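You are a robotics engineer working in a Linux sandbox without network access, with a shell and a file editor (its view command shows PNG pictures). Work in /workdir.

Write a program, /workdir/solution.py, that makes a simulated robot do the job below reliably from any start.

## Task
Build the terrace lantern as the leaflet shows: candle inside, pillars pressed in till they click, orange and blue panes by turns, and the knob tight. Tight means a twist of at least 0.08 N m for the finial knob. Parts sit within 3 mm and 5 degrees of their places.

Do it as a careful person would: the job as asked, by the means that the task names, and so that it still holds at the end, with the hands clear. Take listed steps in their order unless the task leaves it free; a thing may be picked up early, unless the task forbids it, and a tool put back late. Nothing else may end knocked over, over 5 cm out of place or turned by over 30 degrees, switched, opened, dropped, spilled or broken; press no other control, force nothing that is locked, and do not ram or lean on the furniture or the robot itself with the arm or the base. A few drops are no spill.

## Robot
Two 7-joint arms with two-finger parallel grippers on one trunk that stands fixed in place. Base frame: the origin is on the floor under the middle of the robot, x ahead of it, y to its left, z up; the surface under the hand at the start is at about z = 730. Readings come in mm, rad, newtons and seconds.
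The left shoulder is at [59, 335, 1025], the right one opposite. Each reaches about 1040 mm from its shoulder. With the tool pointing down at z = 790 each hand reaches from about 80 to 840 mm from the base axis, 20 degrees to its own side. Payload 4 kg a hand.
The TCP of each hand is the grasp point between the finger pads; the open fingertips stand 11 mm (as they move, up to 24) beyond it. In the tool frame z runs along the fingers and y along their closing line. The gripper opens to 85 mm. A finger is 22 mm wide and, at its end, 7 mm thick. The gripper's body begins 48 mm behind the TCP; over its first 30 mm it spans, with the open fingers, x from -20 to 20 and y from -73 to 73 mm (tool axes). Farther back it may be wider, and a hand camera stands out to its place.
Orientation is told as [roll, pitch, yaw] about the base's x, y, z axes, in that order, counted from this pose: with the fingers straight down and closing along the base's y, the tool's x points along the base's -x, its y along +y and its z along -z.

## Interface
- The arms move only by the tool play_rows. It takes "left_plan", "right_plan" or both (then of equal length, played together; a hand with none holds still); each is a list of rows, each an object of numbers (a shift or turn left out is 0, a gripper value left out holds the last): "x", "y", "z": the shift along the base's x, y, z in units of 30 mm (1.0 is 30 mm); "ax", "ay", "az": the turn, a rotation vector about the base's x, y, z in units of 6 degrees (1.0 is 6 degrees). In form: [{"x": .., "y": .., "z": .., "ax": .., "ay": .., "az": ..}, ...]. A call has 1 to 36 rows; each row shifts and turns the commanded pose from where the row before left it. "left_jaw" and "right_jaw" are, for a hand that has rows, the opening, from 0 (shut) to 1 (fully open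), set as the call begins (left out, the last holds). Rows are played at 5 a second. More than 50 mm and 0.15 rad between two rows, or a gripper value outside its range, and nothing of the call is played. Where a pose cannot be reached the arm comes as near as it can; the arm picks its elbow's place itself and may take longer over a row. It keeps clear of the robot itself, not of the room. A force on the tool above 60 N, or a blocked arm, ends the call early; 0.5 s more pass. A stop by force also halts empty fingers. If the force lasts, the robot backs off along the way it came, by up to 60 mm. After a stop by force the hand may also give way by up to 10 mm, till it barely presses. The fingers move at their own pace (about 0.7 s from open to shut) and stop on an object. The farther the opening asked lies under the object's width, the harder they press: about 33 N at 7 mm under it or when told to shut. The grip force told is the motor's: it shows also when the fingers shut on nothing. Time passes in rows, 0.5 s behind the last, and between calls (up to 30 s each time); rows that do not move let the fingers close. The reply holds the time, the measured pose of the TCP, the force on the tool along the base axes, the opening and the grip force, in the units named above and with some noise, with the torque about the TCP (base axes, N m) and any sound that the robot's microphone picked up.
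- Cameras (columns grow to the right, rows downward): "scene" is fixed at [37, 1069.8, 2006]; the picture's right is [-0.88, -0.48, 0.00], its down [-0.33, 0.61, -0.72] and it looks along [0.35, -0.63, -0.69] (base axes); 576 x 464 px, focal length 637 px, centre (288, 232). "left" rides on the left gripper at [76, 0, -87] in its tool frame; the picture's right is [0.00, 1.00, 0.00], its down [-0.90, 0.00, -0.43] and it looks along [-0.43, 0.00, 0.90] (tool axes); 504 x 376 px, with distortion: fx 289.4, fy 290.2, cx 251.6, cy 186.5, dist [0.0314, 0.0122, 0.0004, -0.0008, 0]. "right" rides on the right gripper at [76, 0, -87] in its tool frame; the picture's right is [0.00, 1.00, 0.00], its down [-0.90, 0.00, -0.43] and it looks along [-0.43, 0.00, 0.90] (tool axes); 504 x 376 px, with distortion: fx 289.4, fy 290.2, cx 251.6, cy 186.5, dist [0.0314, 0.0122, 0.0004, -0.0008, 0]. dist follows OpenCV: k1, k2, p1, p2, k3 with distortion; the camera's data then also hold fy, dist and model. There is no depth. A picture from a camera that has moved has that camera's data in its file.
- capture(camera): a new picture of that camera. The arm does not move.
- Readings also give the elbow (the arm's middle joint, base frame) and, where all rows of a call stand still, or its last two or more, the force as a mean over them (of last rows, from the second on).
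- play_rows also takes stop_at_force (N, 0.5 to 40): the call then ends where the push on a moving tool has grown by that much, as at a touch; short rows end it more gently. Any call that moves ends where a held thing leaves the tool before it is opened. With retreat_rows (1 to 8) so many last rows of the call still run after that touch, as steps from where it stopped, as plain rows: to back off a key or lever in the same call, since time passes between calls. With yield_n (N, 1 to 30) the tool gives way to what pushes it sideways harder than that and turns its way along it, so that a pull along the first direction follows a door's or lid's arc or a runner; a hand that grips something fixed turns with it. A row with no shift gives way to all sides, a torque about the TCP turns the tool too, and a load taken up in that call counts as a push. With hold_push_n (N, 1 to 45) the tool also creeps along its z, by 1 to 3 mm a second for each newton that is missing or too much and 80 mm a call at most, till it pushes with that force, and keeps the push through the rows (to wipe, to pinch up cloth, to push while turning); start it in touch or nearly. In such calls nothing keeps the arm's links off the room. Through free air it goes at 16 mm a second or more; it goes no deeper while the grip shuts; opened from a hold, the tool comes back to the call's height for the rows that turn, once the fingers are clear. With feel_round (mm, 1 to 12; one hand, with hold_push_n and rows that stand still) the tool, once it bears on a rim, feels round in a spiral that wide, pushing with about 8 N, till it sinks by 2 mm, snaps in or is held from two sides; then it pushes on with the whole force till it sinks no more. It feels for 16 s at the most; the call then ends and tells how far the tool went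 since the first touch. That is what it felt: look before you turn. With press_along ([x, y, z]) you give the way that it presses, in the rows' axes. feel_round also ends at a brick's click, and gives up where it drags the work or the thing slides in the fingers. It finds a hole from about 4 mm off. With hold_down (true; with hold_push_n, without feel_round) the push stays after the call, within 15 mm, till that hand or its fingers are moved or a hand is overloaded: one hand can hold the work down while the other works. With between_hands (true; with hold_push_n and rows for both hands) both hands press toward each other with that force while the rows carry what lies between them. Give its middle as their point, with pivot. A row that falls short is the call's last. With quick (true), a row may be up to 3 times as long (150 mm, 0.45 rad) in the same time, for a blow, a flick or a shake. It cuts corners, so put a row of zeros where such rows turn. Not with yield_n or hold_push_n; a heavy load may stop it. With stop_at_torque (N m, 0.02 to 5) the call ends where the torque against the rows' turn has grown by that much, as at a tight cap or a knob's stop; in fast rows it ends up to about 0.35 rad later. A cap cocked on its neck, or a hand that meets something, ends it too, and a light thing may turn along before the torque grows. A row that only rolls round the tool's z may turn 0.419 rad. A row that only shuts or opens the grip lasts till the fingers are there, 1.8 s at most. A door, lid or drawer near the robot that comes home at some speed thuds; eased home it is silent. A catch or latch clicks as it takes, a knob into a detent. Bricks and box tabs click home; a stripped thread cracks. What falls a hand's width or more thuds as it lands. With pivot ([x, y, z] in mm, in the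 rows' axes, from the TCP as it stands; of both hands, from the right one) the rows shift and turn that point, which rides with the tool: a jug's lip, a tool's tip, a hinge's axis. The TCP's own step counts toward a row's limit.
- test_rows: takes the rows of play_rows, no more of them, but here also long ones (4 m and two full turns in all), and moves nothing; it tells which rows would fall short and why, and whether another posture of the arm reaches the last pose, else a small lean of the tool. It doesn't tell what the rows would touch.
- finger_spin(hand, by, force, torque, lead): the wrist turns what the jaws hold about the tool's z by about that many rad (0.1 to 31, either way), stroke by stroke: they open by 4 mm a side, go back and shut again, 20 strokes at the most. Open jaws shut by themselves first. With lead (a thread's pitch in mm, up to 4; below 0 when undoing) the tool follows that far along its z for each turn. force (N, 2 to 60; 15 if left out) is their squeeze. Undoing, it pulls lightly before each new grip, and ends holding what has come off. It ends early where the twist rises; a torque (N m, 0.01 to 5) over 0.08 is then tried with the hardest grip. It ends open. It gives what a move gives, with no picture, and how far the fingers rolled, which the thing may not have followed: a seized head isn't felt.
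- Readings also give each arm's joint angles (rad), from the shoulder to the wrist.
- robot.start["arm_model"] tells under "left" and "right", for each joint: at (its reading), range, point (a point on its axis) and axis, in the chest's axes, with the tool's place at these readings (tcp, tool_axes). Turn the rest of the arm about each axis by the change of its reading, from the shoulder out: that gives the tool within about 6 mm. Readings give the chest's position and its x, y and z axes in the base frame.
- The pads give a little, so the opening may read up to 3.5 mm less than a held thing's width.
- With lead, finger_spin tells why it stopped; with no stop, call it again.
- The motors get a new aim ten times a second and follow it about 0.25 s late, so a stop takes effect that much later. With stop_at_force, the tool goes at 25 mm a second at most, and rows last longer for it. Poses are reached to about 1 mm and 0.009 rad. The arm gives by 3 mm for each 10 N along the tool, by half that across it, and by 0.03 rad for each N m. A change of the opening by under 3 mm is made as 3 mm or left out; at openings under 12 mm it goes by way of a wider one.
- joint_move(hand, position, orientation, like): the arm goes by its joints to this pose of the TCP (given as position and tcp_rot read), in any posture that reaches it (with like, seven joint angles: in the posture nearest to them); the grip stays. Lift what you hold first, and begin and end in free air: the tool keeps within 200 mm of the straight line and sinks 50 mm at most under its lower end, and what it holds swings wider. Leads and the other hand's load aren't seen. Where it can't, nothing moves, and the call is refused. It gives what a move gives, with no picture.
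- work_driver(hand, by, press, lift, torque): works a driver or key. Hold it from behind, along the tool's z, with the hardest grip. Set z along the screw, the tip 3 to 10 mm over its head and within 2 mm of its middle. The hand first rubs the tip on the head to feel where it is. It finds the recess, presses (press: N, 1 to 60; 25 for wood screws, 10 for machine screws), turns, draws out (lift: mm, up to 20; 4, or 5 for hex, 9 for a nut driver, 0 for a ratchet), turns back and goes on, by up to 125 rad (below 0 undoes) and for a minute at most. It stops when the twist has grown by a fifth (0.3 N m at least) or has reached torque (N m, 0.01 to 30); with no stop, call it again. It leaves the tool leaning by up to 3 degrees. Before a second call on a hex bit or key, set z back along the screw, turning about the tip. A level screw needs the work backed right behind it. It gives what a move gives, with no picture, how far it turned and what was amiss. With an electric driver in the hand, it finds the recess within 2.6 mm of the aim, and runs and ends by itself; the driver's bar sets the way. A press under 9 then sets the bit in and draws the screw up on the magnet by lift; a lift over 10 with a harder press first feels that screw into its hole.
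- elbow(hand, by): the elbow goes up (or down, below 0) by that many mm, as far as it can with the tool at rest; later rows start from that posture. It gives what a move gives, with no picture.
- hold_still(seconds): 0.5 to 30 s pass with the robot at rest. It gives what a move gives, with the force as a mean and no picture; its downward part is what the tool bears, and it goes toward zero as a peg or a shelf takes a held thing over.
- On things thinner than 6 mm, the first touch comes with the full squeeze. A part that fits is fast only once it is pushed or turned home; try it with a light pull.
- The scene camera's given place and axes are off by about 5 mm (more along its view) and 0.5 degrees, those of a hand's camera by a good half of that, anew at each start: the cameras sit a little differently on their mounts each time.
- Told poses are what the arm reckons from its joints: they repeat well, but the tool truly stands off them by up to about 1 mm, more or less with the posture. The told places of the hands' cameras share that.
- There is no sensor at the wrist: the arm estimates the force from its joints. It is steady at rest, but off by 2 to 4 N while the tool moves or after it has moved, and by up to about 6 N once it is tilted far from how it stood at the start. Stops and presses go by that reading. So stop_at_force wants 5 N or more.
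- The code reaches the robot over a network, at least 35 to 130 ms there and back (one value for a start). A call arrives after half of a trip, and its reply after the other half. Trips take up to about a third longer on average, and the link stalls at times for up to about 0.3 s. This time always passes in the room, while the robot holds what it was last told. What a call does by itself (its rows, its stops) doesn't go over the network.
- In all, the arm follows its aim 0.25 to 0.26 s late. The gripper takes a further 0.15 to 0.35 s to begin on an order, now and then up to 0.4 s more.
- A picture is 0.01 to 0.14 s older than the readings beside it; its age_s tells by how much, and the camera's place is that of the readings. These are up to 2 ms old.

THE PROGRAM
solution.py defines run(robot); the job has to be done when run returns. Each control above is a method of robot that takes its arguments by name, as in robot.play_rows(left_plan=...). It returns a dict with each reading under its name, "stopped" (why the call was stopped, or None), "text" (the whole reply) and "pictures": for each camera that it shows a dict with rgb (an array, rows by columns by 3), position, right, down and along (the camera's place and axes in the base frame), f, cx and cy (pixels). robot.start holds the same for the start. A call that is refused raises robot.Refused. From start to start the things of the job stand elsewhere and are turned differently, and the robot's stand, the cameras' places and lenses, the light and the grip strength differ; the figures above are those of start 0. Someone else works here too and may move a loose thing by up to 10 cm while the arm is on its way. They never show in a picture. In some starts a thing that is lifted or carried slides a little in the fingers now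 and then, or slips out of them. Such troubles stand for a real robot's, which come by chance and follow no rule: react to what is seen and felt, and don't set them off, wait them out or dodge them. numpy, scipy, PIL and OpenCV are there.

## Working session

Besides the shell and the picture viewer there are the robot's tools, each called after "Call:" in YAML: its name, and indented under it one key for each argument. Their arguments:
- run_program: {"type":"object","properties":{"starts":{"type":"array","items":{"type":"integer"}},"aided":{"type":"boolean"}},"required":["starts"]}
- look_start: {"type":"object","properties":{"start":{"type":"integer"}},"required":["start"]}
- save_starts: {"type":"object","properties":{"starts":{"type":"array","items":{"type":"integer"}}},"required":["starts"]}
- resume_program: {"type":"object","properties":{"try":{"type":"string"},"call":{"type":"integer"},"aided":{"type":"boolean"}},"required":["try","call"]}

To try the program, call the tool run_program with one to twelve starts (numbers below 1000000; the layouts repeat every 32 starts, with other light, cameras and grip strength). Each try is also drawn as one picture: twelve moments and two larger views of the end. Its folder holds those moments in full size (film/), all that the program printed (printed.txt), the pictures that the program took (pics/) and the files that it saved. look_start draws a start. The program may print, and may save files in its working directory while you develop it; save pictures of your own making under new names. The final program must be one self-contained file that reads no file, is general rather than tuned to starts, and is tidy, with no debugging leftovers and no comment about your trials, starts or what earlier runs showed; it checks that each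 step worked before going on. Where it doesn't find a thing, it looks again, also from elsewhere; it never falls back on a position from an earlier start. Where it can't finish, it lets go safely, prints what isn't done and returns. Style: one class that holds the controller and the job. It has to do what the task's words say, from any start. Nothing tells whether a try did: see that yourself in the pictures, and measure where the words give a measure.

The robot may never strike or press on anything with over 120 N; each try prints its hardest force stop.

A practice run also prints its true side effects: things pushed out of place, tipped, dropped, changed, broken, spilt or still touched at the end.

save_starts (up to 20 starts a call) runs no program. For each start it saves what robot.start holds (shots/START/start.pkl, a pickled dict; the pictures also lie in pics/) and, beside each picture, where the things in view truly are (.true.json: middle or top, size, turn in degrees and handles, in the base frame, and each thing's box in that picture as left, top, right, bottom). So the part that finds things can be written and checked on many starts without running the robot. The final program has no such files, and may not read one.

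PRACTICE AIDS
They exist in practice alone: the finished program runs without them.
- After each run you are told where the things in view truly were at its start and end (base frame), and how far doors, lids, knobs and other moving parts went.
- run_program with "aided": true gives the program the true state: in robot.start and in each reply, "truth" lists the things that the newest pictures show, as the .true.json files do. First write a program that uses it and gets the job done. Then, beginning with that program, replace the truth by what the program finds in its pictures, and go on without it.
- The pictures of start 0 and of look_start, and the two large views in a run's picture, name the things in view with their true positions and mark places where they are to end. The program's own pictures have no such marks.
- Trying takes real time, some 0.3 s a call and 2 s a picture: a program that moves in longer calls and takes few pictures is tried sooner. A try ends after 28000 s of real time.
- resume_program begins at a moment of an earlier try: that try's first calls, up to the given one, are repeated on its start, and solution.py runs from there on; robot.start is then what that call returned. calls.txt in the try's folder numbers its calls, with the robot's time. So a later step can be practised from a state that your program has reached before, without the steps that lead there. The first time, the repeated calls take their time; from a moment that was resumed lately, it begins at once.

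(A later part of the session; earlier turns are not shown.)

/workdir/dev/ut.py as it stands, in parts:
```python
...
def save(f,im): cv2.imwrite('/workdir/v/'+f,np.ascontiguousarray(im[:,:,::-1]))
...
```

Call:
run_program:
  starts: [332,333,334,335,336,337,338,339,340,341,342,343]

```text
start 332: the program ran to its end; ended at 946 s after 626 calls; force stops 0; side effects: none; picture: runs/039_start332/film.png
truly, at the start (base frame, mm): candle cup middle [749.0, 190.0, 756.0], turned -90.0 degrees; candle middle [749.0, 265.0, 770.0], turned -90.0 degrees; orange glass pane middle [639.0, 280.0, 797.0], turned 0.0 degrees; blue glass pane middle [639.0, 204.0, 797.0], turned 0.0 degrees; orange glass pane middle [639.0, 242.0, 797.0], turned 0.0 degrees; blue glass pane middle [639.0, 166.0, 797.0], turned 0.0 degrees; orange glass pane middle [639.0, 128.0, 797.0], turned 0.0 degrees; blue glass pane middle [639.0, 90.0, 797.0], turned 0.0 degrees; lantern roof middle [768.0, -244.0, 786.0], turned 2.0 degrees; copper cowl middle [591.0, 34.0, 749.0], turned -129.0 degrees; lantern pillar middle [614.0, -145.0, 799.0], turned -90.0 degrees; lantern pillar middle [614.0, -205.0, 799.0], turned -90.0 degrees; lantern pillar middle [614.0, -265.0, 799.0], turned -90.0 degrees; lantern pillar middle [674.0, -145.0, 799.0], turned -90.0 degrees; lantern pillar middle [674.0, -205.0, 799.0], turned -90.0 degrees; lantern pillar middle [674.0, -265.0, 799.0], turned -90.0 degrees
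truly, at the end (base frame, mm): candle cup middle [745.0, -10.0, 760.0], turned -92.0 degrees; candle middle [744.0, -10.0, 778.0], turned -107.0 degrees; orange glass pane middle [717.0, -53.0, 801.0], turned -32.0 degrees; orange glass pane middle [794.0, -12.0, 801.0], turned -92.0 degrees; blue glass pane middle [770.0, 33.0, 801.0], turned -32.0 degrees; lantern roof middle [744.0, -10.0, 888.0], turned 27.0 degrees; lantern pillar middle [793.0, -41.0, 804.0], turned -76.0 degrees; lantern pillar middle [746.0, 48.0, 804.0], turned -76.0 degrees; lantern pillar middle [693.0, -38.0, 804.0], turned -90.0 degrees; lantern pillar middle [795.0, 17.0, 804.0], turned -91.0 degrees; lantern pillar middle [742.0, -68.0, 804.0], turned -90.0 degrees; finial knob middle [744.0, -10.0, 936.0], turned 47.0 degrees

start 333: the program ran to its end; ended at 1078 s after 665 calls; force stops 0; side effects: none; picture: runs/039_start333/film.png
truly, at the start (base frame, mm): candle cup middle [559.0, 332.0, 751.0], turned 10.0 degrees; candle middle [749.0, 315.0, 770.0], turned -90.0 degrees; orange glass pane middle [639.0, 330.0, 797.0], turned 0.0 degrees; blue glass pane middle [639.0, 254.0, 797.0], turned 0.0 degrees; orange glass pane middle [639.0, 292.0, 797.0], turned 0.0 degrees; blue glass pane middle [639.0, 216.0, 797.0], turned 0.0 degrees; orange glass pane middle [639.0, 178.0, 797.0], turned 0.0 degrees; blue glass pane middle [639.0, 140.0, 797.0], turned 0.0 degrees; lantern roof middle [778.0, -214.0, 786.0], turned -157.0 degrees; copper cowl middle [749.0, 165.0, 749.0], turned -90.0 degrees; lantern pillar middle [614.0, -95.0, 799.0], turned -90.0 degrees; lantern pillar middle [614.0, -155.0, 799.0], turned -90.0 degrees; lantern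 pillar middle [614.0, -215.0, 799.0], turned -90.0 degrees; lantern pillar middle [674.0, -95.0, 799.0], turned -90.0 degrees; lantern pillar middle [674.0, -155.0, 799.0], turned -90.0 degrees; lantern pillar middle [674.0, -215.0, 799.0], turned -90.0 degrees
truly, at the end (base frame, mm): orange glass pane middle [721.0, 84.0, 801.0], turned 28.0 degrees; blue glass pane middle [694.0, 42.0, 801.0], turned -92.0 degrees; lantern roof middle [744.0, 40.0, 888.0], turned -150.0 degrees; copper cowl middle [744.0, 40.0, 916.0], turned -91.0 degrees; finial knob middle [744.0, 40.0, 936.0], turned 26.0 degrees

start 334: the program ran to its end; ended at 996 s after 645 calls; force stops 0; side effects: none; picture: runs/039_start334/film.png
truly, at the start (base frame, mm): candle cup middle [867.0, 53.0, 756.0], turned 88.0 degrees; candle middle [749.0, 365.0, 770.0], turned -90.0 degrees; orange glass pane middle [639.0, 380.0, 797.0], turned 0.0 degrees; blue glass pane middle [639.0, 304.0, 797.0], turned 0.0 degrees; orange glass pane middle [639.0, 342.0, 797.0], turned 0.0 degrees; blue glass pane middle [639.0, 266.0, 797.0], turned 0.0 degrees; orange glass pane middle [639.0, 228.0, 797.0], turned 0.0 degrees; blue glass pane middle [639.0, 190.0, 797.0], turned 0.0 degrees; lantern roof middle [773.0, -137.0, 786.0], turned 76.0 degrees; copper cowl middle [562.0, 271.0, 746.0], turned 120.0 degrees; lantern pillar middle [614.0, -45.0, 799.0], turned -90.0 degrees; lantern pillar middle [614.0, -105.0, 799.0], turned -90.0 degrees; lantern pillar middle [614.0, -165.0, 799.0], turned -90.0 degrees; lantern pillar middle [674.0, -45.0, 799.0], turned -90.0 degrees; lantern pillar middle [674.0, -105.0, 799.0], turned -90.0 degrees; lantern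 pillar middle [674.0, -165.0, 799.0], turned -90.0 degrees
truly, at the end (base frame, mm): orange glass pane middle [719.0, 134.0, 801.0], turned 30.0 degrees; blue glass pane middle [693.0, 90.0, 801.0], turned -90.0 degrees; blue glass pane middle [768.0, 134.0, 801.0], turned -30.0 degrees; lantern roof middle [743.0, 90.0, 888.0], turned 90.0 degrees; copper cowl middle [742.0, 91.0, 916.0], turned -155.0 degrees; lantern pillar middle [793.0, 119.0, 804.0], turned -75.0 degrees; lantern pillar middle [743.0, 148.0, 804.0], turned -75.0 degrees; lantern pillar middle [693.0, 61.0, 804.0], turned -75.0 degrees; lantern pillar middle [693.0, 119.0, 804.0], turned -60.0 degrees; finial knob middle [743.0, 90.0, 936.0], turned 43.0 degrees

start 335: the program ran to its end; ended at 941 s after 583 calls; force stops 0; side effects: none; picture: runs/039_start335/film.png
truly, at the start (base frame, mm): candle cup middle [699.0, 290.0, 756.0], turned -90.0 degrees; candle middle [699.0, 365.0, 770.0], turned -90.0 degrees; orange glass pane middle [589.0, 380.0, 797.0], turned 0.0 degrees; blue glass pane middle [589.0, 304.0, 797.0], turned 0.0 degrees; orange glass pane middle [589.0, 342.0, 797.0], turned 0.0 degrees; blue glass pane middle [589.0, 266.0, 797.0], turned 0.0 degrees; orange glass pane middle [589.0, 228.0, 797.0], turned 0.0 degrees; blue glass pane middle [589.0, 190.0, 797.0], turned 0.0 degrees; lantern roof middle [744.0, -151.0, 786.0], turned -117.0 degrees; copper cowl middle [509.0, 236.0, 744.0], turned -158.0 degrees; lantern pillar middle [564.0, -45.0, 799.0], turned -90.0 degrees; lantern pillar middle [564.0, -105.0, 799.0], turned -90.0 degrees; lantern pillar middle [564.0, -165.0, 799.0], turned -90.0 degrees; lantern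 pillar middle [624.0, -45.0, 799.0], turned -90.0 degrees; lantern pillar middle [624.0, -105.0, 799.0], turned -90.0 degrees; lantern pillar middle [624.0, -165.0, 799.0], turned -90.0 degrees
truly, at the end (base frame, mm): orange glass pane middle [670.0, 133.0, 801.0], turned 28.0 degrees; blue glass pane middle [721.0, 132.0, 801.0], turned -32.0 degrees; lantern roof middle [694.0, 90.0, 888.0], turned -93.0 degrees; copper cowl middle [694.0, 89.0, 916.0], turned -151.0 degrees; lantern pillar middle [645.0, 120.0, 804.0], turned -92.0 degrees; lantern pillar middle [745.0, 117.0, 804.0], turned -77.0 degrees; lantern pillar middle [696.0, 148.0, 804.0], turned -69.0 degrees; finial knob middle [694.0, 90.0, 936.0], turned 158.0 degrees

start 336: the program ran to its end; ended at 991 s after 640 calls; force stops 0; side effects: none; picture: runs/039_start336/film.png
truly, at the start (base frame, mm): candle cup middle [559.0, 115.0, 751.0], turned -86.0 degrees; candle middle [749.0, 315.0, 770.0], turned -90.0 degrees; orange glass pane middle [639.0, 330.0, 797.0], turned 0.0 degrees; blue glass pane middle [639.0, 254.0, 797.0], turned 0.0 degrees; orange glass pane middle [639.0, 292.0, 797.0], turned 0.0 degrees; blue glass pane middle [639.0, 216.0, 797.0], turned 0.0 degrees; orange glass pane middle [639.0, 178.0, 797.0], turned 0.0 degrees; blue glass pane middle [639.0, 140.0, 797.0], turned 0.0 degrees; lantern roof middle [796.0, -199.0, 786.0], turned -57.0 degrees; copper cowl middle [749.0, 165.0, 749.0], turned -90.0 degrees; lantern pillar middle [614.0, -95.0, 799.0], turned -90.0 degrees; lantern pillar middle [614.0, -155.0, 799.0], turned -90.0 degrees; lantern pillar middle [614.0, -215.0, 799.0], turned -90.0 degrees; lantern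 pillar middle [674.0, -95.0, 799.0], turned -90.0 degrees; lantern pillar middle [674.0, -155.0, 799.0], turned -90.0 degrees; lantern pillar middle [674.0, -215.0, 799.0], turned -90.0 degrees
truly, at the end (base frame, mm): lantern roof middle [744.0, 40.0, 888.0], turned -33.0 degrees; copper cowl middle [744.0, 39.0, 916.0], turned -87.0 degrees; finial knob middle [744.0, 40.0, 936.0], turned -83.0 degrees

start 337: the program ran to its end; ended at 872 s after 531 calls; force stops 0; side effects: none; picture: runs/039_start337/film.png
truly, at the start (base frame, mm): candle cup middle [749.0, 340.0, 756.0], turned -90.0 degrees; candle middle [749.0, 415.0, 770.0], turned -90.0 degrees; orange glass pane middle [639.0, 430.0, 797.0], turned 0.0 degrees; blue glass pane middle [639.0, 354.0, 797.0], turned 0.0 degrees; orange glass pane middle [639.0, 392.0, 797.0], turned 0.0 degrees; blue glass pane middle [639.0, 316.0, 797.0], turned 0.0 degrees; orange glass pane middle [639.0, 278.0, 797.0], turned 0.0 degrees; blue glass pane middle [639.0, 240.0, 797.0], turned 0.0 degrees; lantern roof middle [803.0, -66.0, 786.0], turned -128.0 degrees; copper cowl middle [749.0, 265.0, 749.0], turned -90.0 degrees; lantern pillar middle [614.0, 5.0, 799.0], turned -90.0 degrees; lantern pillar middle [614.0, -55.0, 799.0], turned -90.0 degrees; lantern pillar middle [614.0, -115.0, 799.0], turned -90.0 degrees; lantern pillar middle [674.0, 5.0, 799.0], turned -90.0 degrees; lantern pillar middle [674.0, -55.0, 799.0], turned -90.0 degrees; lantern pillar middle [674.0, -115.0, 799.0], turned -90.0 degrees
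truly, at the end (base frame, mm): blue glass pane middle [694.0, 141.0, 801.0], turned -92.0 degrees; orange glass pane middle [719.0, 96.0, 801.0], turned -32.0 degrees; blue glass pane middle [769.0, 95.0, 801.0], turned 28.0 degrees; lantern roof middle [745.0, 139.0, 888.0], turned -93.0 degrees; copper cowl middle [745.0, 139.0, 916.0], turned -63.0 degrees; lantern pillar middle [743.0, 81.0, 804.0], turned -91.0 degrees; lantern pillar middle [695.0, 170.0, 804.0], turned -77.0 degrees; lantern pillar middle [794.0, 109.0, 804.0], turned -61.0 degrees; lantern pillar middle [694.0, 112.0, 804.0], turned -92.0 degrees; finial knob middle [745.0, 139.0, 936.0], turned 144.0 degrees

start 338: the program ran to its end; ended at 883 s after 561 calls; force stops 0; side effects: none; picture: runs/039_start338/film.png
truly, at the start (base frame, mm): candle cup middle [524.0, -12.0, 756.0], turned -163.0 degrees; candle middle [699.0, 215.0, 770.0], turned -90.0 degrees; orange glass pane middle [589.0, 230.0, 797.0], turned 0.0 degrees; blue glass pane middle [589.0, 154.0, 797.0], turned 0.0 degrees; orange glass pane middle [589.0, 192.0, 797.0], turned 0.0 degrees; blue glass pane middle [589.0, 116.0, 797.0], turned 0.0 degrees; orange glass pane middle [589.0, 78.0, 797.0], turned 0.0 degrees; blue glass pane middle [589.0, 40.0, 797.0], turned 0.0 degrees; lantern roof middle [734.0, -275.0, 786.0], turned -90.0 degrees; copper cowl middle [699.0, 65.0, 749.0], turned -90.0 degrees; lantern pillar middle [564.0, -195.0, 799.0], turned -90.0 degrees; lantern pillar middle [564.0, -255.0, 799.0], turned -90.0 degrees; lantern pillar middle [564.0, -315.0, 799.0], turned -90.0 degrees; lantern pillar middle [624.0, -195.0, 799.0], turned -90.0 degrees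; lantern pillar middle [624.0, -255.0, 799.0], turned -90.0 degrees; lantern pillar middle [624.0, -315.0, 799.0], turned -90.0 degrees
truly, at the end (base frame, mm): orange glass pane middle [668.0, -103.0, 801.0], turned -32.0 degrees; blue glass pane middle [719.0, -104.0, 801.0], turned 28.0 degrees; lantern roof middle [694.0, -60.0, 888.0], turned -93.0 degrees; copper cowl middle [694.0, -61.0, 916.0], turned -95.0 degrees; lantern pillar middle [743.0, -91.0, 804.0], turned -91.0 degrees; lantern pillar middle [692.0, -118.0, 804.0], turned -92.0 degrees; finial knob middle [694.0, -60.0, 936.0], turned 3.0 degrees

start 339: the program ran to its end; ended at 1049 s after 654 calls; force stops 0; side effects: none; picture: runs/039_start339/film.png
truly, at the start (base frame, mm): candle cup middle [749.0, 190.0, 756.0], turned -90.0 degrees; candle middle [749.0, 265.0, 770.0], turned -90.0 degrees; orange glass pane middle [639.0, 280.0, 797.0], turned 0.0 degrees; blue glass pane middle [639.0, 204.0, 797.0], turned 0.0 degrees; orange glass pane middle [639.0, 242.0, 797.0], turned 0.0 degrees; blue glass pane middle [639.0, 166.0, 797.0], turned 0.0 degrees; orange glass pane middle [639.0, 128.0, 797.0], turned 0.0 degrees; blue glass pane middle [639.0, 90.0, 797.0], turned 0.0 degrees; lantern roof middle [780.0, -258.0, 786.0], turned -171.0 degrees; copper cowl middle [844.0, -71.0, 749.0], turned -7.0 degrees; lantern pillar middle [614.0, -145.0, 799.0], turned -90.0 degrees; lantern pillar middle [614.0, -205.0, 799.0], turned -90.0 degrees; lantern pillar middle [614.0, -265.0, 799.0], turned -90.0 degrees; lantern pillar middle [674.0, -145.0, 799.0], turned -90.0 degrees; lantern pillar middle [674.0, -205.0, 799.0], turned -90.0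 degrees; lantern pillar middle [674.0, -265.0, 799.0], turned -90.0 degrees
truly, at the end (base frame, mm): candle cup middle [744.0, -11.0, 760.0], turned -77.0 degrees; candle middle [744.0, -10.0, 778.0], turned -107.0 degrees; orange glass pane middle [720.0, 34.0, 801.0], turned 28.0 degrees; blue glass pane middle [694.0, -9.0, 801.0], turned 88.0 degrees; orange glass pane middle [718.0, -53.0, 801.0], turned -31.0 degrees; blue glass pane middle [768.0, -54.0, 801.0], turned 28.0 degrees; orange glass pane middle [794.0, -12.0, 801.0], turned -91.0 degrees; blue glass pane middle [770.0, 33.0, 801.0], turned -32.0 degrees; lantern roof middle [744.0, -10.0, 888.0], turned -153.0 degrees; copper cowl middle [744.0, -10.0, 916.0], turned 37.0 degrees; lantern pillar middle [742.0, -68.0, 804.0], turned -91.0 degrees; lantern pillar middle [693.0, -38.0, 804.0], turned -92.0 degrees; lantern pillar middle [695.0, 20.0, 804.0], turned -92.0 degrees; lantern pillar middle [793.0, -40.0, 804.0], turned -92.0 degrees; lantern pillar middle [795.0, 18.0, 804.0], turned -61.0 degrees; lantern pillar middle [746.0, 48.0, 804.0], turned -91.0 degrees

start 340: the program ran to its end; ended at 1007 s after 658 calls; force stops 0; side effects: none; picture: runs/039_start340/film.png
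truly, at the start (base frame, mm): candle cup middle [620.0, 347.0, 756.0], turned 79.0 degrees; candle middle [799.0, 365.0, 770.0], turned -90.0 degrees; orange glass pane middle [689.0, 380.0, 797.0], turned 0.0 degrees; blue glass pane middle [689.0, 304.0, 797.0], turned 0.0 degrees; orange glass pane middle [689.0, 342.0, 797.0], turned 0.0 degrees; blue glass pane middle [689.0, 266.0, 797.0], turned 0.0 degrees; orange glass pane middle [689.0, 228.0, 797.0], turned 0.0 degrees; blue glass pane middle [689.0, 190.0, 797.0], turned 0.0 degrees; lantern roof middle [871.0, -112.0, 786.0], turned -76.0 degrees; copper cowl middle [614.0, 150.0, 747.0], turned -17.0 degrees; lantern pillar middle [664.0, -45.0, 799.0], turned -90.0 degrees; lantern pillar middle [664.0, -105.0, 799.0], turned -90.0 degrees; lantern pillar middle [664.0, -165.0, 799.0], turned -90.0 degrees; lantern pillar middle [724.0, -45.0, 799.0], turned -90.0 degrees; lantern pillar middle [724.0, -105.0, 799.0], turned -90.0 degrees; lantern pillar middle [724.0, -165.0, 799.0], turned -90.0 degrees
truly, at the end (base frame, mm): blue glass pane middle [744.0, 90.0, 801.0], turned -91.0 degrees; orange glass pane middle [768.0, 46.0, 801.0], turned -31.0 degrees; blue glass pane middle [819.0, 46.0, 801.0], turned 29.0 degrees; lantern roof middle [794.0, 89.0, 888.0], turned -91.0 degrees; copper cowl middle [793.0, 89.0, 916.0], turned 14.0 degrees; lantern pillar middle [844.0, 59.0, 804.0], turned -91.0 degrees; lantern pillar middle [745.0, 120.0, 804.0], turned -77.0 degrees; lantern pillar middle [793.0, 31.0, 804.0], turned -92.0 degrees; lantern pillar middle [743.0, 62.0, 804.0], turned -76.0 degrees; finial knob middle [794.0, 89.0, 936.0], turned 23.0 degrees

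start 341: the program ran to its end; ended at 879 s after 568 calls; force stops 0; side effects: none; picture: runs/039_start341/film.png
truly, at the start (base frame, mm): candle cup middle [699.0, 340.0, 756.0], turned -90.0 degrees; candle middle [699.0, 415.0, 770.0], turned -90.0 degrees; orange glass pane middle [589.0, 430.0, 797.0], turned 0.0 degrees; blue glass pane middle [589.0, 354.0, 797.0], turned 0.0 degrees; orange glass pane middle [589.0, 392.0, 797.0], turned 0.0 degrees; blue glass pane middle [589.0, 316.0, 797.0], turned 0.0 degrees; orange glass pane middle [589.0, 278.0, 797.0], turned 0.0 degrees; blue glass pane middle [589.0, 240.0, 797.0], turned 0.0 degrees; lantern roof middle [734.0, -75.0, 786.0], turned -90.0 degrees; copper cowl middle [699.0, 265.0, 749.0], turned -90.0 degrees; lantern pillar middle [564.0, 5.0, 799.0], turned -90.0 degrees; lantern pillar middle [564.0, -55.0, 799.0], turned -90.0 degrees; lantern pillar middle [564.0, -115.0, 799.0], turned -90.0 degrees; lantern pillar middle [624.0, 5.0, 799.0], turned -90.0 degrees; lantern pillar middle [624.0, -55.0, 799.0], turned -90.0 degrees; lantern pillar middle [624.0, -115.0, 799.0], turned -90.0 degrees
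truly, at the end (base frame, mm): blue glass pane middle [644.0, 141.0, 801.0], turned -92.0 degrees; orange glass pane middle [668.0, 97.0, 801.0], turned -31.0 degrees; blue glass pane middle [718.0, 96.0, 801.0], turned 28.0 degrees; lantern roof middle [694.0, 139.0, 888.0], turned -91.0 degrees; copper cowl middle [694.0, 139.0, 916.0], turned -75.0 degrees; lantern pillar middle [744.0, 109.0, 804.0], turned -77.0 degrees; lantern pillar middle [693.0, 82.0, 804.0], turned -91.0 degrees; lantern pillar middle [643.0, 112.0, 804.0], turned -76.0 degrees; lantern pillar middle [645.0, 170.0, 804.0], turned -77.0 degrees; finial knob middle [694.0, 139.0, 936.0], turned 19.0 degrees

start 342: the program ran to its end; ended at 879 s after 564 calls; force stops 0; side effects: none; picture: runs/039_start342/film.png
truly, at the start (base frame, mm): candle cup middle [699.0, 190.0, 756.0], turned -90.0 degrees; candle middle [699.0, 265.0, 770.0], turned -90.0 degrees; orange glass pane middle [589.0, 280.0, 797.0], turned 0.0 degrees; blue glass pane middle [589.0, 204.0, 797.0], turned 0.0 degrees; orange glass pane middle [589.0, 242.0, 797.0], turned 0.0 degrees; blue glass pane middle [589.0, 166.0, 797.0], turned 0.0 degrees; orange glass pane middle [589.0, 128.0, 797.0], turned 0.0 degrees; blue glass pane middle [589.0, 90.0, 797.0], turned 0.0 degrees; lantern roof middle [734.0, -225.0, 786.0], turned -90.0 degrees; copper cowl middle [516.0, 149.0, 748.0], turned 117.0 degrees; lantern pillar middle [564.0, -145.0, 799.0], turned -90.0 degrees; lantern pillar middle [564.0, -205.0, 799.0], turned -90.0 degrees; lantern pillar middle [564.0, -265.0, 799.0], turned -90.0 degrees; lantern pillar middle [624.0, -145.0, 799.0], turned -90.0 degrees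; lantern pillar middle [624.0, -205.0, 799.0], turned -90.0 degrees; lantern pillar middle [624.0, -265.0, 799.0], turned -90.0 degrees
truly, at the end (base frame, mm): candle cup middle [694.0, -11.0, 760.0], turned -77.0 degrees; candle middle [694.0, -11.0, 778.0], turned -106.0 degrees; orange glass pane middle [670.0, 34.0, 801.0], turned 28.0 degrees; blue glass pane middle [644.0, -9.0, 801.0], turned 88.0 degrees; orange glass pane middle [667.0, -53.0, 801.0], turned -32.0 degrees; blue glass pane middle [717.0, -55.0, 801.0], turned 28.0 degrees; orange glass pane middle [744.0, -11.0, 801.0], turned 88.0 degrees; blue glass pane middle [721.0, 32.0, 801.0], turned -31.0 degrees; copper cowl middle [694.0, -11.0, 916.0], turned 160.0 degrees; lantern pillar middle [743.0, -41.0, 804.0], turned -76.0 degrees; lantern pillar middle [643.0, -38.0, 804.0], turned -76.0 degrees; lantern pillar middle [692.0, -68.0, 804.0], turned -91.0 degrees; lantern pillar middle [696.0, 48.0, 804.0], turned -76.0 degrees; lantern pillar middle [645.0, 20.0, 804.0], turned -91.0 degrees; finial knob middle [694.0, -11.0, 936.0], turned 146.0 degrees

start 343: the program ran to its end; ended at 716 s after 461 calls; force stops 0; side effects: none; picture: runs/039_start343/film.png
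truly, at the start (base frame, mm): candle cup middle [506.0, 245.0, 750.0], turned 104.0 degrees; candle middle [722.0, 395.0, 770.0], turned -81.0 degrees; orange glass pane middle [589.0, 380.0, 797.0], turned 0.0 degrees; blue glass pane middle [589.0, 304.0, 797.0], turned 0.0 degrees; orange glass pane middle [589.0, 342.0, 797.0], turned 0.0 degrees; blue glass pane middle [589.0, 266.0, 797.0], turned 0.0 degrees; orange glass pane middle [589.0, 228.0, 797.0], turned 0.0 degrees; blue glass pane middle [589.0, 190.0, 797.0], turned 0.0 degrees; lantern roof middle [757.0, -146.0, 786.0], turned 18.0 degrees; copper cowl middle [521.0, 320.0, 749.0], turned 105.0 degrees; lantern pillar middle [564.0, -45.0, 799.0], turned -90.0 degrees; lantern pillar middle [564.0, -105.0, 799.0], turned -90.0 degrees; lantern pillar middle [564.0, -165.0, 799.0], turned -90.0 degrees; lantern pillar middle [624.0, -45.0, 799.0], turned -90.0 degrees; lantern pillar middle [624.0, -105.0, 799.0], turned -90.0 degrees; lantern pillar middle [624.0, -165.0, 799.0], turned -90.0 degrees
truly, at the end (base frame, mm): blue glass pane middle [642.0, 89.0, 801.0], turned -90.0 degrees; orange glass pane middle [668.0, 133.0, 801.0], turned 30.0 degrees; blue glass pane middle [719.0, 133.0, 801.0], turned -30.0 degrees; lantern roof middle [694.0, 89.0, 888.0], turned 30.0 degrees; copper cowl middle [694.0, 89.0, 916.0], turned 90.0 degrees; lantern pillar middle [744.0, 119.0, 804.0], turned -73.0 degrees; lantern pillar middle [694.0, 148.0, 804.0], turned -60.0 degrees; lantern pillar middle [643.0, 118.0, 804.0], turned -75.0 degrees
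Not done: knob, tightening the knob (the knob is not to be seen).
```

```bash
cd /workdir/runs; grep capture 039_start343/calls.txt | tail -20 | sed 's/ s capture//' | tr '\n' ';'; echo; ls 039_start343/pics | grep png | tail -20 | tr '\n' ' '; cat > /workdir/dev/mont.py <<'E'
from PIL import Image, ImageDraw
import sys,glob,os
def m(d,names,out,cols=3,sc=1.0):
    ims=[Image.open(f'/workdir/runs/{d}/pics/{n}').convert('RGB') for n in names]
    w,h=[int(a*sc) for a in ims[0].size]; rows=-(-len(ims)//cols); M=Image.new('RGB',(w*cols,h*rows))
    for i,(im,n) in enumerate(zip(ims,names)):
        im=im.resize((w,h)); ImageDraw.Draw(im).text((3,3),n,fill=(255,255,0)); M.paste(im,(w*(i%cols),h*(i//cols)))
    M.save('/workdir/v/'+out)
def names(d): return sorted(os.path.basename(f) for f in glob.glob(f'/workdir/runs/{d}/pics/*.png'))
E
cd /workdir/dev; python - <<'E'
from mont import *
n=names('039_start343'); m('039_start343',n[-18:-9],'a.png',3,0.9)
Image.open('/workdir/runs/039_start339/film.png').crop((0,600,1280,1000)).save('/workdir/v/b.png')
E
```

```text
373 578.2;384 592.8;396 609.0;400 619.4;410 632.4;415 639.0;427 659.1;432 666.7;434 669.0;436 671.2;438 674.0;440 676.5;443 683.3;445 686.0;448 694.0;450 696.4;452 699.5;455 706.6;457 709.0;459 711.9;
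418_left.png 429_left.png 442_left.png 446_right.png 456_right.png 462_right.png 474_left.png 479_left.png 481_left.png 483_left.png 486_left.png 488_left.png 491_right.png 493_right.png 496_left.png 498_left.png 500_left.png 503_right.png 505_right.png 508_right.png 
```

View /workdir/v/a.png

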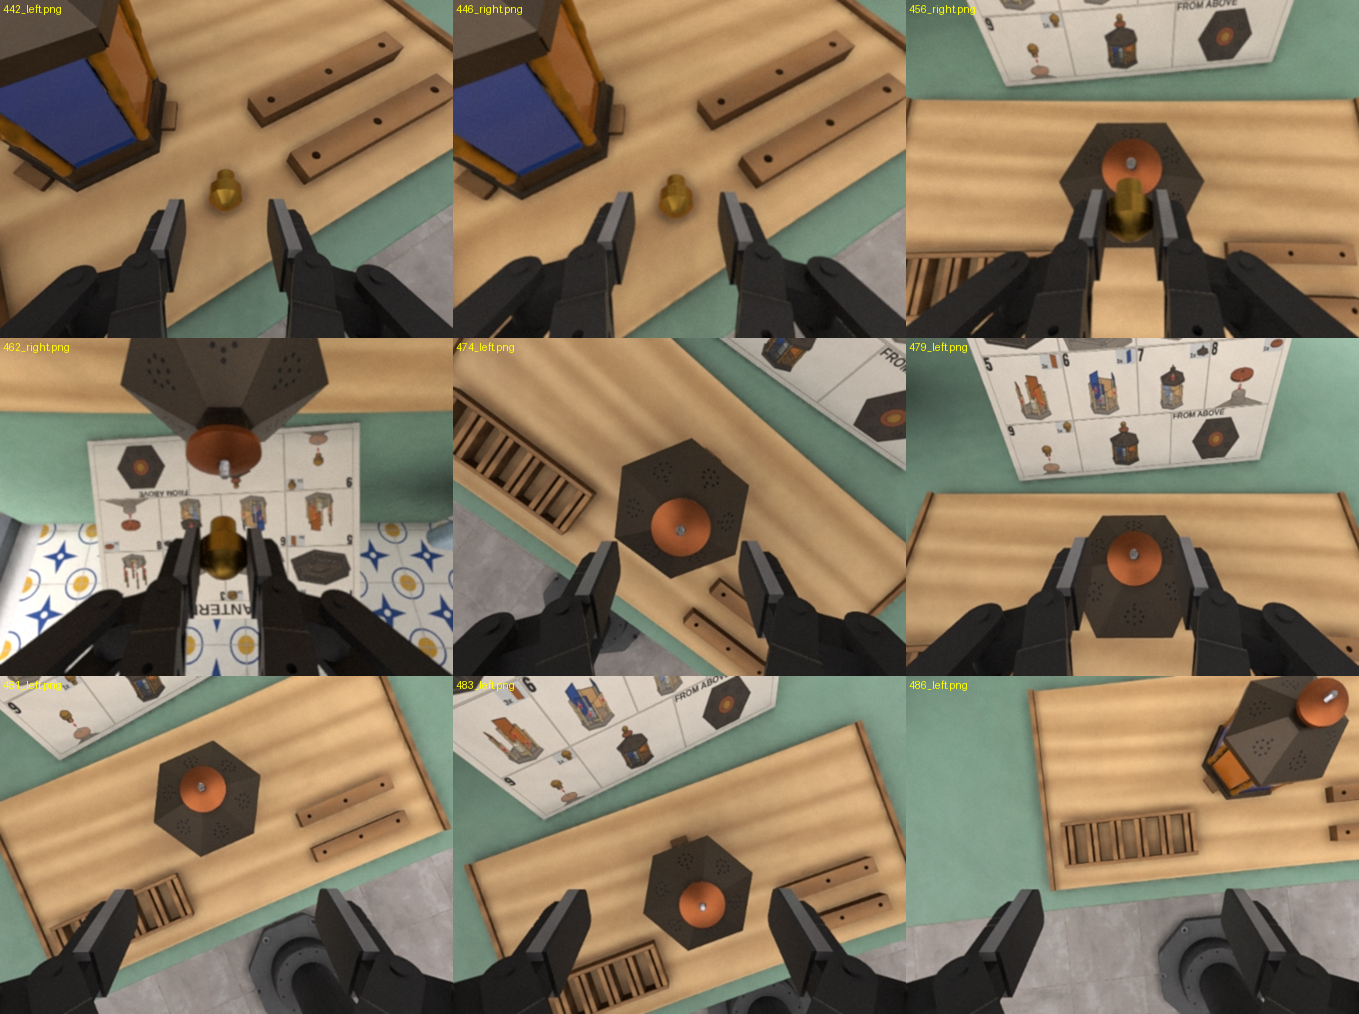

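View /workdir/v/b.png

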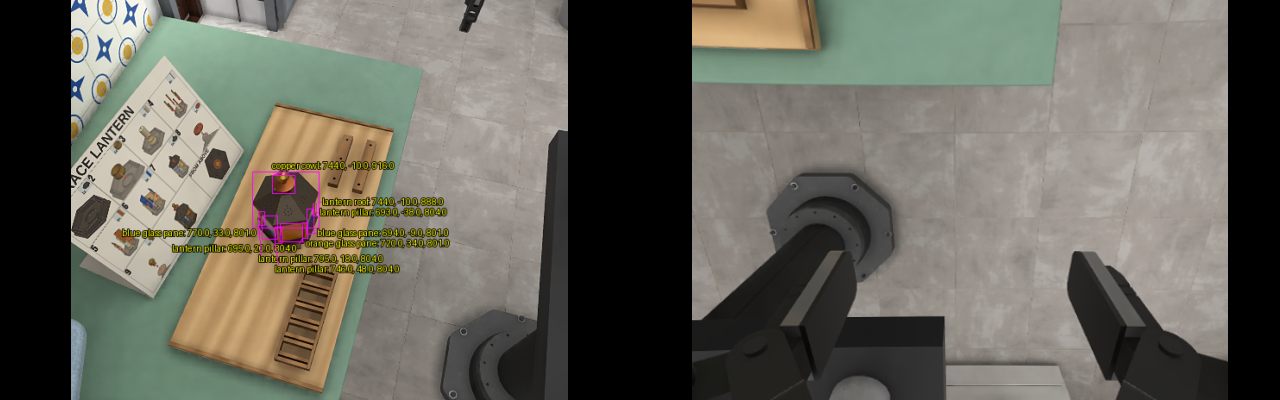

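```bash
cd /workdir && ls && ls runs | tail -15 && wc -l solution.py && cat dev/mont.py && ls runs/039_343* | head -30
```

```text
dev
pics
runs
shots
solution.py
start0
v
037_start99
038_start321
038_start331
039_start332
039_start333
039_start334
039_start335
039_start336
039_start337
039_start338
039_start339
039_start340
039_start341
039_start342
039_start343
1297 solution.py
from PIL import Image, ImageDraw
import sys,glob,os
def m(d,names,out,cols=3,sc=1.0):
    ims=[Image.open(f'/workdir/runs/{d}/pics/{n}').convert('RGB') for n in names]
    w,h=[int(a*sc) for a in ims[0].size]; rows=-(-len(ims)//cols); M=Image.new('RGB',(w*cols,h*rows))
    for i,(im,n) in enumerate(zip(ims,names)):
        im=im.resize((w,h)); ImageDraw.Draw(im).text((3,3),n,fill=(255,255,0)); M.paste(im,(w*(i%cols),h*(i//cols)))
    M.save('/workdir/v/'+out)
def names(d): return sorted(os.path.basename(f) for f in glob.glob(f'/workdir/runs/{d}/pics/*.png'))ls: cannot access 'runs/039_343*': No such file or directory
```

```bash
cd /workdir && cat dev/q0.py dev/q1.py
```

```text
"""Builds the terrace lantern in the leaflet's order: cup, candle, pillars, panes, roof, cowl, knob.

Lengths are in mm, angles in degrees, places in the robot's base frame.
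"""
from collections import namedtuple
from contextlib import suppress
from itertools import islice, permutations, product
from types import SimpleNamespace

import cv2
import numpy as np
from scipy.ndimage import gaussian_filter1d, map_coordinates
from scipy.optimize import least_squares
from scipy.spatial import ConvexHull, cKDTree
from scipy.spatial.transform import Rotation

HANDS = ("left", "right")
SIDES = {"left": 1, "right": -1}
X, Y, UP = np.eye(3)
STILL = np.zeros(6)
BOARD, EDGE = 745.0, 155.0              # the work board: height of its top, and where before the base its edge begins
RING, APOTHEM, RIM = 58.0, 50.2, 765.0  # the base: radius of its sockets and of its slots, height of their rim
THREAD = 7 * 360                        # how far the knob turns on its stud at the most
TWIST = 0.35                            # the twist (N m) that ends a stroke on the knob
UPPER_ARM, FOREARM, WRIST = 421.0, 314.0, 309.5
REACH = 722.0                           # from the shoulder to the wrist
POSTURE = [0, 0.5, 0, 1.4, 0, 1.0, 0]   # the joint angles (rad) of an arm that is not wound up
CAMERA = np.array([76.0, 0.0, -87.0])   # the hand camera's place in the tool frame
GAZE = np.array([-0.43, 0.0, 0.903])    # and the way it looks
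MAP_CORNER, MAP_CELL, MAP_SIZE = np.array([440.0, -480.0]), 3.0, (190, 350)  # the grid on which things are sought
LOOKOUTS = [(-115, 190), (-115, -20), (20, 110), (-150, 90), (20, 280)]  # from the base, for the left hand


def turn(axis, degrees):
    return Rotation.from_rotvec(np.radians(degrees) * axis).as_matrix()


def heading(degrees):
    return np.array([np.cos(np.radians(degrees)), np.sin(np.radians(degrees)), 0.0])


def bearing(vector):
    return np.degrees(np.arctan2(vector[1], vector[0]))


def wrap(degrees, period=360):
    return (degrees + period / 2) % period - period / 2


def at(point, z):
    return np.array([point[0], point[1], z], float)


def apart(one, other):
    return np.hypot(one[0] - other[0], one[1] - other[1])


def frame(yaw, tilt):
    """Axes whose z is tilted towards `yaw` and whose y is level."""
    ahead, (cos, sin, _) = heading(yaw), heading(tilt)
    return np.array([cos * ahead - sin * UP, heading(yaw + 90), sin * ahead + cos * UP]).T


def tool(yaw, lean):
    """Tool axes with the camera towards `yaw` and the fingers leaning that way."""
    return frame(yaw, -lean) * [1, -1, -1]


def rings(*levels, sides=24):
    """Corners of a convex body made of (radius, height) rings round the z axis."""
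    return np.array([radius * heading(360 * (k + 0.5) / sides) + z * UP for radius, z in levels for k in range(sides)])


def slab(x, y, z):
    return np.array(list(product((-x, x), (-y, y), (-z, z))), float)


PILLAR = [rings((4.2, -39.5), (4.2, 31), sides=12), rings((5, 31), (5, 51.5), sides=12),
          rings((2.8, -51.5), (2.8, -39.5), sides=12)]
PANE = [slab(1.5, 23, 52)]
CLEATS = [(slab(5, 14, 4.5) + [65, 0, -5.5]) @ turn(UP, angle) for angle in (0, 120, 240)]  # they hold the base
PILLAR_TOP, PANE_TOP = [rings((5, 50), (5, 51.5), sides=12)], [slab(1.5, 23, 0.3) + 51.7 * UP]

# A rack: the parts that it holds, what shows of one, their seats, and its wooden frame.
Rack = namedtuple("Rack", "kinds shown seats wood")
RACKS = {
    "pillar rack": Rack(["pillar"] * 6, rings((4.4, -34), (4.8, 51.5), sides=12),
                        [x * X + y * Y for x in (-30, 30) for y in (-60, 0, 60)],
                        [slab(12, 85, 10) + x * X - 44.5 * UP for x in (-30, 30)]),
    "pane rack": Rack(["orange pane"] * 3 + ["blue pane"] * 3, slab(1.5, 23, 42) + 10 * UP,
                      [x * X for x in range(-95, 96, 38)], [slab(118, 33, 12) - 40 * UP]),
}
FILLED = {kind: [rack.shown + seat for seat in rack.seats] for kind, rack in RACKS.items()}

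# The kit: colour, convex pieces about the middle, period of the turn about z (0 if round), and the ways in which
# a thing may rest, as (height of the middle, tilt): upright, propped on the board's edge, or on its side.
KIT = {
    "base": ("dark", [rings((69, -10), (69, -6), (63, 10), sides=6)], 60, [(755, 0)]),
    "pillar rack": ("brass", FILLED["pillar rack"], 180, [(799.5, 0)]),
    "pane rack": ("glass", FILLED["pane rack"], 180, [(797, 0)]),
    "cup": ("brass", [rings((20, -11), (20, 11))], 0, [(756, 0), (751, 38)]),
    "candle": ("wax", [rings((15, -25), (15, 25))], 0, [(770, 0), (760, 90)]),
    "pillar": ("brass", PILLAR, 0, [(750, 90), (796.5, 0)]),
    "orange pane": ("orange", PANE, 180, [(746.5, 90), (797, 0)]),
    "blue pane": ("blue", PANE, 180, [(746.5, 90), (797, 0)]),
    "roof": ("dark", [rings((69.3, -41), (69.3, -32.5), (16, 2), sides=6), rings((14, 2), (14, 22.5)),
                      rings((3, 22.5), (3, 41), sides=8)], 60, [(786, 0)]),
    "cowl": ("copper", [rings((22, -4.5), (22, -1), (6.5, 4.5))], 0, [(749.5, 0), (746, 35)]),
    "knob": ("brass", [rings((6, -6), (10.9, -2.2), (10.9, 7.5), (2, 15.3)), rings((6.2, -15.8), (6.2, -6))],
             0, [(757, 90)]),
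}
REDDISH = {"brass", "orange", "copper"}

# A grip: the part's width, the opening before it, the gripped point's height over the part's middle and its
# distance from the pad's two lowest edges, the best lean, the hand's yaws about the part (None if free), how far the
# fingertips may feel on for the board, how far above its seat the part is let go, what the hand's camera sees, and
# how much the width may be off. A grip with much play serves only to lay a part down elsewhere.
Grip = namedtuple("Grip", "width opening height inset lean yaws feel drop shown play", defaults=(None, 0, 0, None, 3))
PANE_GRIPS = [Grip(3, 22, 39, 10, 28, (90, 270), shown=PANE_TOP, play=1.5),
              Grip(46, 60, 50.5, 5.5, 25, (0, 180), drop=12)]
GRIPS = {
    "cup": [Grip(39, 58, 4.5, 7, 20)],
    "candle": [Grip(30, 50, 13, 8, 20)],
    "pillar": [Grip(9.6, 30, 14, 10, 20)],
    "orange pane": PANE_GRIPS,
    "blue pane": PANE_GRIPS,
    "roof": [Grip(28, 48, 15, 7.5, 20)],
    "cowl": [Grip(43.5, 52, 2.6, 6, 12, feel=4)],
    "knob": [Grip(23.6, 42, 3, 8, 50), Grip(28, 46, 1, 8, 20, [yaw for yaw in range(0, 360, 30) if yaw % 180], play=7)],
}
FLAT_GRIPS = [Grip(46, 55, height, 1.3, 0, feel=4, play=3 + (height > 0)) for height in (-5, -22, -38, 22, 38)]
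FALLEN_GRIPS = {
    "candle": [Grip(30, 42 + 0.6 * skew, height, 8, 0, (skew, -skew, 180 + skew, 180 - skew))
               for height, skew in product((-8, -16), (0, 20))],
    "pillar": [Grip(9.6, 22 + 0.7 * skew, height, 4, 0, (skew, -skew, 180 + skew, 180 - skew), feel=4, play=3 + (height > 0))
               for height, skew in product((-8, -22, -34, 14, 38), (0, 25, 50))],
    "orange pane": FLAT_GRIPS,
    "blue pane": FLAT_GRIPS,
}

# A seat: height of the seated part's middle, and how much higher at least the part stands when it has missed the seat.
SEATS = {"cup": (760, 3.5), "candle": (778, 18), "pillar": (804, 12), "orange pane": (801, 16), "blue pane": (801, 16),
         "roof": (888, 5), "cowl": (915.3, 16), "knob": (942, 3)}


def model(kind, place, yaw=0.0, tilt=0.0):
    """A thing of the kit; a tilted one leans its top towards `yaw`. `slack` tells what a fit may change."""
    colour, pieces, period, _ = KIT[kind]
    slack = np.array([30, 30, 0, 40 * bool(period or tilt), 7 * (0 < tilt < 60)])
    return SimpleNamespace(kind=kind, colour=colour, pieces=pieces, period=period, place=place, yaw=yaw, tilt=tilt,
                           slack=slack, rim=0.0, score=0.0, laid=False, failed=())


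def seated(kind, place, yaw=0.0):
    """A part as it stands in the lantern."""
    height, rim = SEATS[kind]
    return altered(model(kind, at(place, height), yaw), rim=rim)


def fallen(part):
    return part.kind in FALLEN_GRIPS and part.tilt > 60


def reverse(part):
    """A lying part end for end."""
    return altered(part, yaw=part.yaw + 180, tilt=180 - part.tilt)


def others(parts, part):
    return [other for other in parts if other.kind != part.kind or np.linalg.norm(other.place - part.place) > 1]


def altered(part, **changes):
    return SimpleNamespace(**{**vars(part), **changes})


def placed(part, points):
    return part.place + points @ frame(part.yaw, part.tilt).T


def corners(part):
    return placed(part, np.vstack(part.pieces))


class Trouble(Exception):
    """A step did not work, but may be tried again."""


class Stuck(Trouble):
    """The arm's joints do not let the hand go on."""


class Defeat(Exception):
    """The job cannot be finished."""


class Lantern:
    def __init__(self, robot):
        self.robot = robot
        self.state = robot.start
        self.hand = "left"
        self.aims = {hand: self.pose(hand) for hand in HANDS}
        arms = self.state["arm_model"]
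        self.shoulders = {hand: np.add(self.state["chest position"], arms[hand]["point"][1]) for hand in HANDS}
        self.roll_signs = {hand: np.sign(np.dot(arms[hand]["axis"][6], arms[hand]["tool_axes"][2])) for hand in HANDS}
        self.mounts = {hand: np.zeros(6) for hand in HANDS}
        self.bases = {}     # the base, as each hand finds it
        self.wood = {}      # the board's colour, as each camera shows it
        self.loose = []     # parts still to be fitted
        self.fixed = []     # the base, the racks and the parts fitted
        self.clicked = False

    # ------------------------------------------------------------------ moving

    def pose(self, hand=None):
        hand = hand or self.hand
        axes = Rotation.from_euler("xyz", self.state[hand + "_tcp_rot"]).as_matrix() * [-1, 1, -1]
        return np.array(self.state[hand + "_position"], float), axes

    @property
    def aim(self):
        return self.aims[self.hand]

    @property
    def hands(self):
        """Both hands, the one at work first."""
        return sorted(HANDS, key=lambda hand: hand != self.hand)

    @property
    def gap(self):
        return self.state[self.hand + "_finger_gap"]

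    def play(self, steps, opening=None, touching=False, **options):
        """Plays steps (shift, rotation vector in rad) and keeps track of the commanded pose. True if all ran."""
        if opening is not None:
            options[self.hand + "_jaw"] = float(np.clip(opening / 85, 0, 1))
        for first in range(0, len(steps), 36):
            chunk = np.array(steps[first:first + 36])
            rows = np.c_[chunk[:, :3] / 30, np.degrees(chunk[:, 3:]) / 6].tolist()
            plan = [dict(zip(("x", "y", "z", "ax", "ay", "az"), row)) for row in rows]
            self.state = self.robot.play_rows(**{self.hand + "_plan": plan}, **options)
            self.clicked |= "heard: snap" in self.state["text"]
            place, axes = self.aim
            for step in chunk:
                place, axes = place + step[:3], Rotation.from_rotvec(step[3:]).as_matrix() @ axes
            now, now_axes = self.aims[self.hand] = self.pose()
            if any(words in str(self.state["stopped"]) for words in ("left the tool", "passed its limit")):
                raise Trouble(self.state["stopped"])
            if self.state["stopped"] or "out of reach" in self.state["text"] or "feel_round" in options:
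                return False
            if not touching:
                share = 0.2 if np.linalg.norm(now - place) < 1.8 else 1.0
                error = Rotation.from_matrix(now_axes @ axes.T).as_rotvec()
                place, axes = place + share * (now - place), Rotation.from_rotvec(share * error).as_matrix() @ axes
            self.aims[self.hand] = place, axes
        return True

    @staticmethod
    def steps(start, end, stride=40.0):
        shift = end[0] - start[0]
        angle = Rotation.from_matrix(end[1] @ start[1].T).as_rotvec()
        count = int(max(1, np.ceil(np.linalg.norm(shift) / stride), np.ceil(np.linalg.norm(angle) / 0.13)))
        return [np.r_[shift, angle] / count] * count

    def go(self, place, axes=None, stride=40.0, **options):
        return self.play(self.steps(self.aim, (place, self.aim[1] if axes is None else axes), stride), **options)

    def move(self, *poses, stride=40.0, **options):
        """Goes through free air by way of these poses, and makes sure that the hand has come to the last one."""
        legs = zip((self.aim,) + poses, poses)
        self.play([step for start, end in legs for step in self.steps(start, end, stride)] + [STILL], **options)
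        for _ in range(3):
            place, axes = self.pose()
            if np.linalg.norm(place - poses[-1][0]) < 2.5 and np.abs(axes - poses[-1][1]).max() < 0.03:
                return
            self.go(*poses[-1], stride=20)
        raise Stuck("the hand does not get to its place")

    def rise(self, height, stride=40.0, **options):
        place = self.aim[0]
        if place[2] < height - 1:
            self.go(at(place, height), stride=stride, **options)

    def travel(self, place, axes, hang=28.0, **options):
        """Goes to a pose over the top of everything, with a load that hangs so far under the TCP."""
        height = self.ceiling(hang)
        (here, facing), over = self.aim, (at(place, max(place[2], height)), axes)
        try:
            self.move(*[(at(here, height), facing)] * int(here[2] < height - 1), over, **options)
        except Stuck:
            self.unwind(axes, hang)
            self.move(over, **options)
        if place[2] < height:
            self.move((place, axes), **options)

    def unwind(self, axes, hang):
        """Takes the hand to free air and turns the arm's joints back to their plain posture there."""
        place = at(self.shoulders[self.hand] * [0, 0.8, 0] + 540 * X, self.ceiling(hang) + 70)
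        self.rise(place[2] - 60, stride=25)
        self.go(place, stride=25)
        angles = Rotation.from_matrix(axes * [-1, 1, -1]).as_euler("xyz")
        try:
            self.state = self.robot.joint_move(hand=self.hand, position=place.tolist(), orientation=angles.tolist(),
                                               like=POSTURE)
        except self.robot.Refused as refusal:
            raise Trouble("the arm cannot be turned back") from refusal
        self.aims[self.hand] = self.pose()

    def lower(self, height, force=5.0, stride=4.0):
        """Feels its way down to a height. True if it touches something first."""
        return not self.go(at(self.aim[0], height), stride=stride, stop_at_force=force)

    def grasp(self, opening):
        self.play([STILL], opening, touching=True)

    def roll(self, degrees):
        count = int(np.ceil(abs(degrees) / 23))
        self.play([np.r_[0, 0, 0, self.aim[1][:, 2] * np.radians(degrees / count)]] * count + [STILL])

    def flip(self):
        """Rolls the hand by half a turn, the way on which the last joint has room."""
        self.roll(-180 * self.roll_signs[self.hand] * (np.sign(self.state[self.hand + "_joint angles"][6]) or 1))

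    def unflip(self):
        """Rolls the hand back if its camera hangs under it."""
        axes = self.aim[1]
        if axes[2, 0] < -0.4:
            self.flip()

    def swing(self, centre, degrees, stride, **options):
        """Turns the hand about the upright line through a point."""
        count = int(np.ceil(abs(degrees) / stride))
        path = [centre + turn(UP, angle) @ (self.aim[0] - centre) for angle in np.linspace(0, degrees, count + 1)]
        return self.play([np.r_[step, np.radians(degrees / count) * UP] for step in np.diff(path, axis=0)], **options)

    def park(self):
        self.travel(np.array([470, 490 * SIDES[self.hand], 1010]), tool(0, 5), 40, opening=85)

    def use(self, hand):
        if hand != self.hand:
            self.park()
            self.hand = hand
        if np.abs(self.state[hand + "_joint angles"][:5:2]).max() > 1.7:
            self.unwind(tool(0, 25), 28)

    def face(self, target, spot):
        """Brings the hand to where a target stands at `spot` in the tool frame, as upright as it can reach."""
        yaw = bearing(target - self.shoulders[self.hand])
        for lean in range(25, 62, 3):
            axes = tool(yaw, lean)
            place = target - axes @ spot
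            if np.linalg.norm(self.arm(self.hand, place, axes)) < REACH - 7:
                break
        self.travel(place, axes, opening=85)
```

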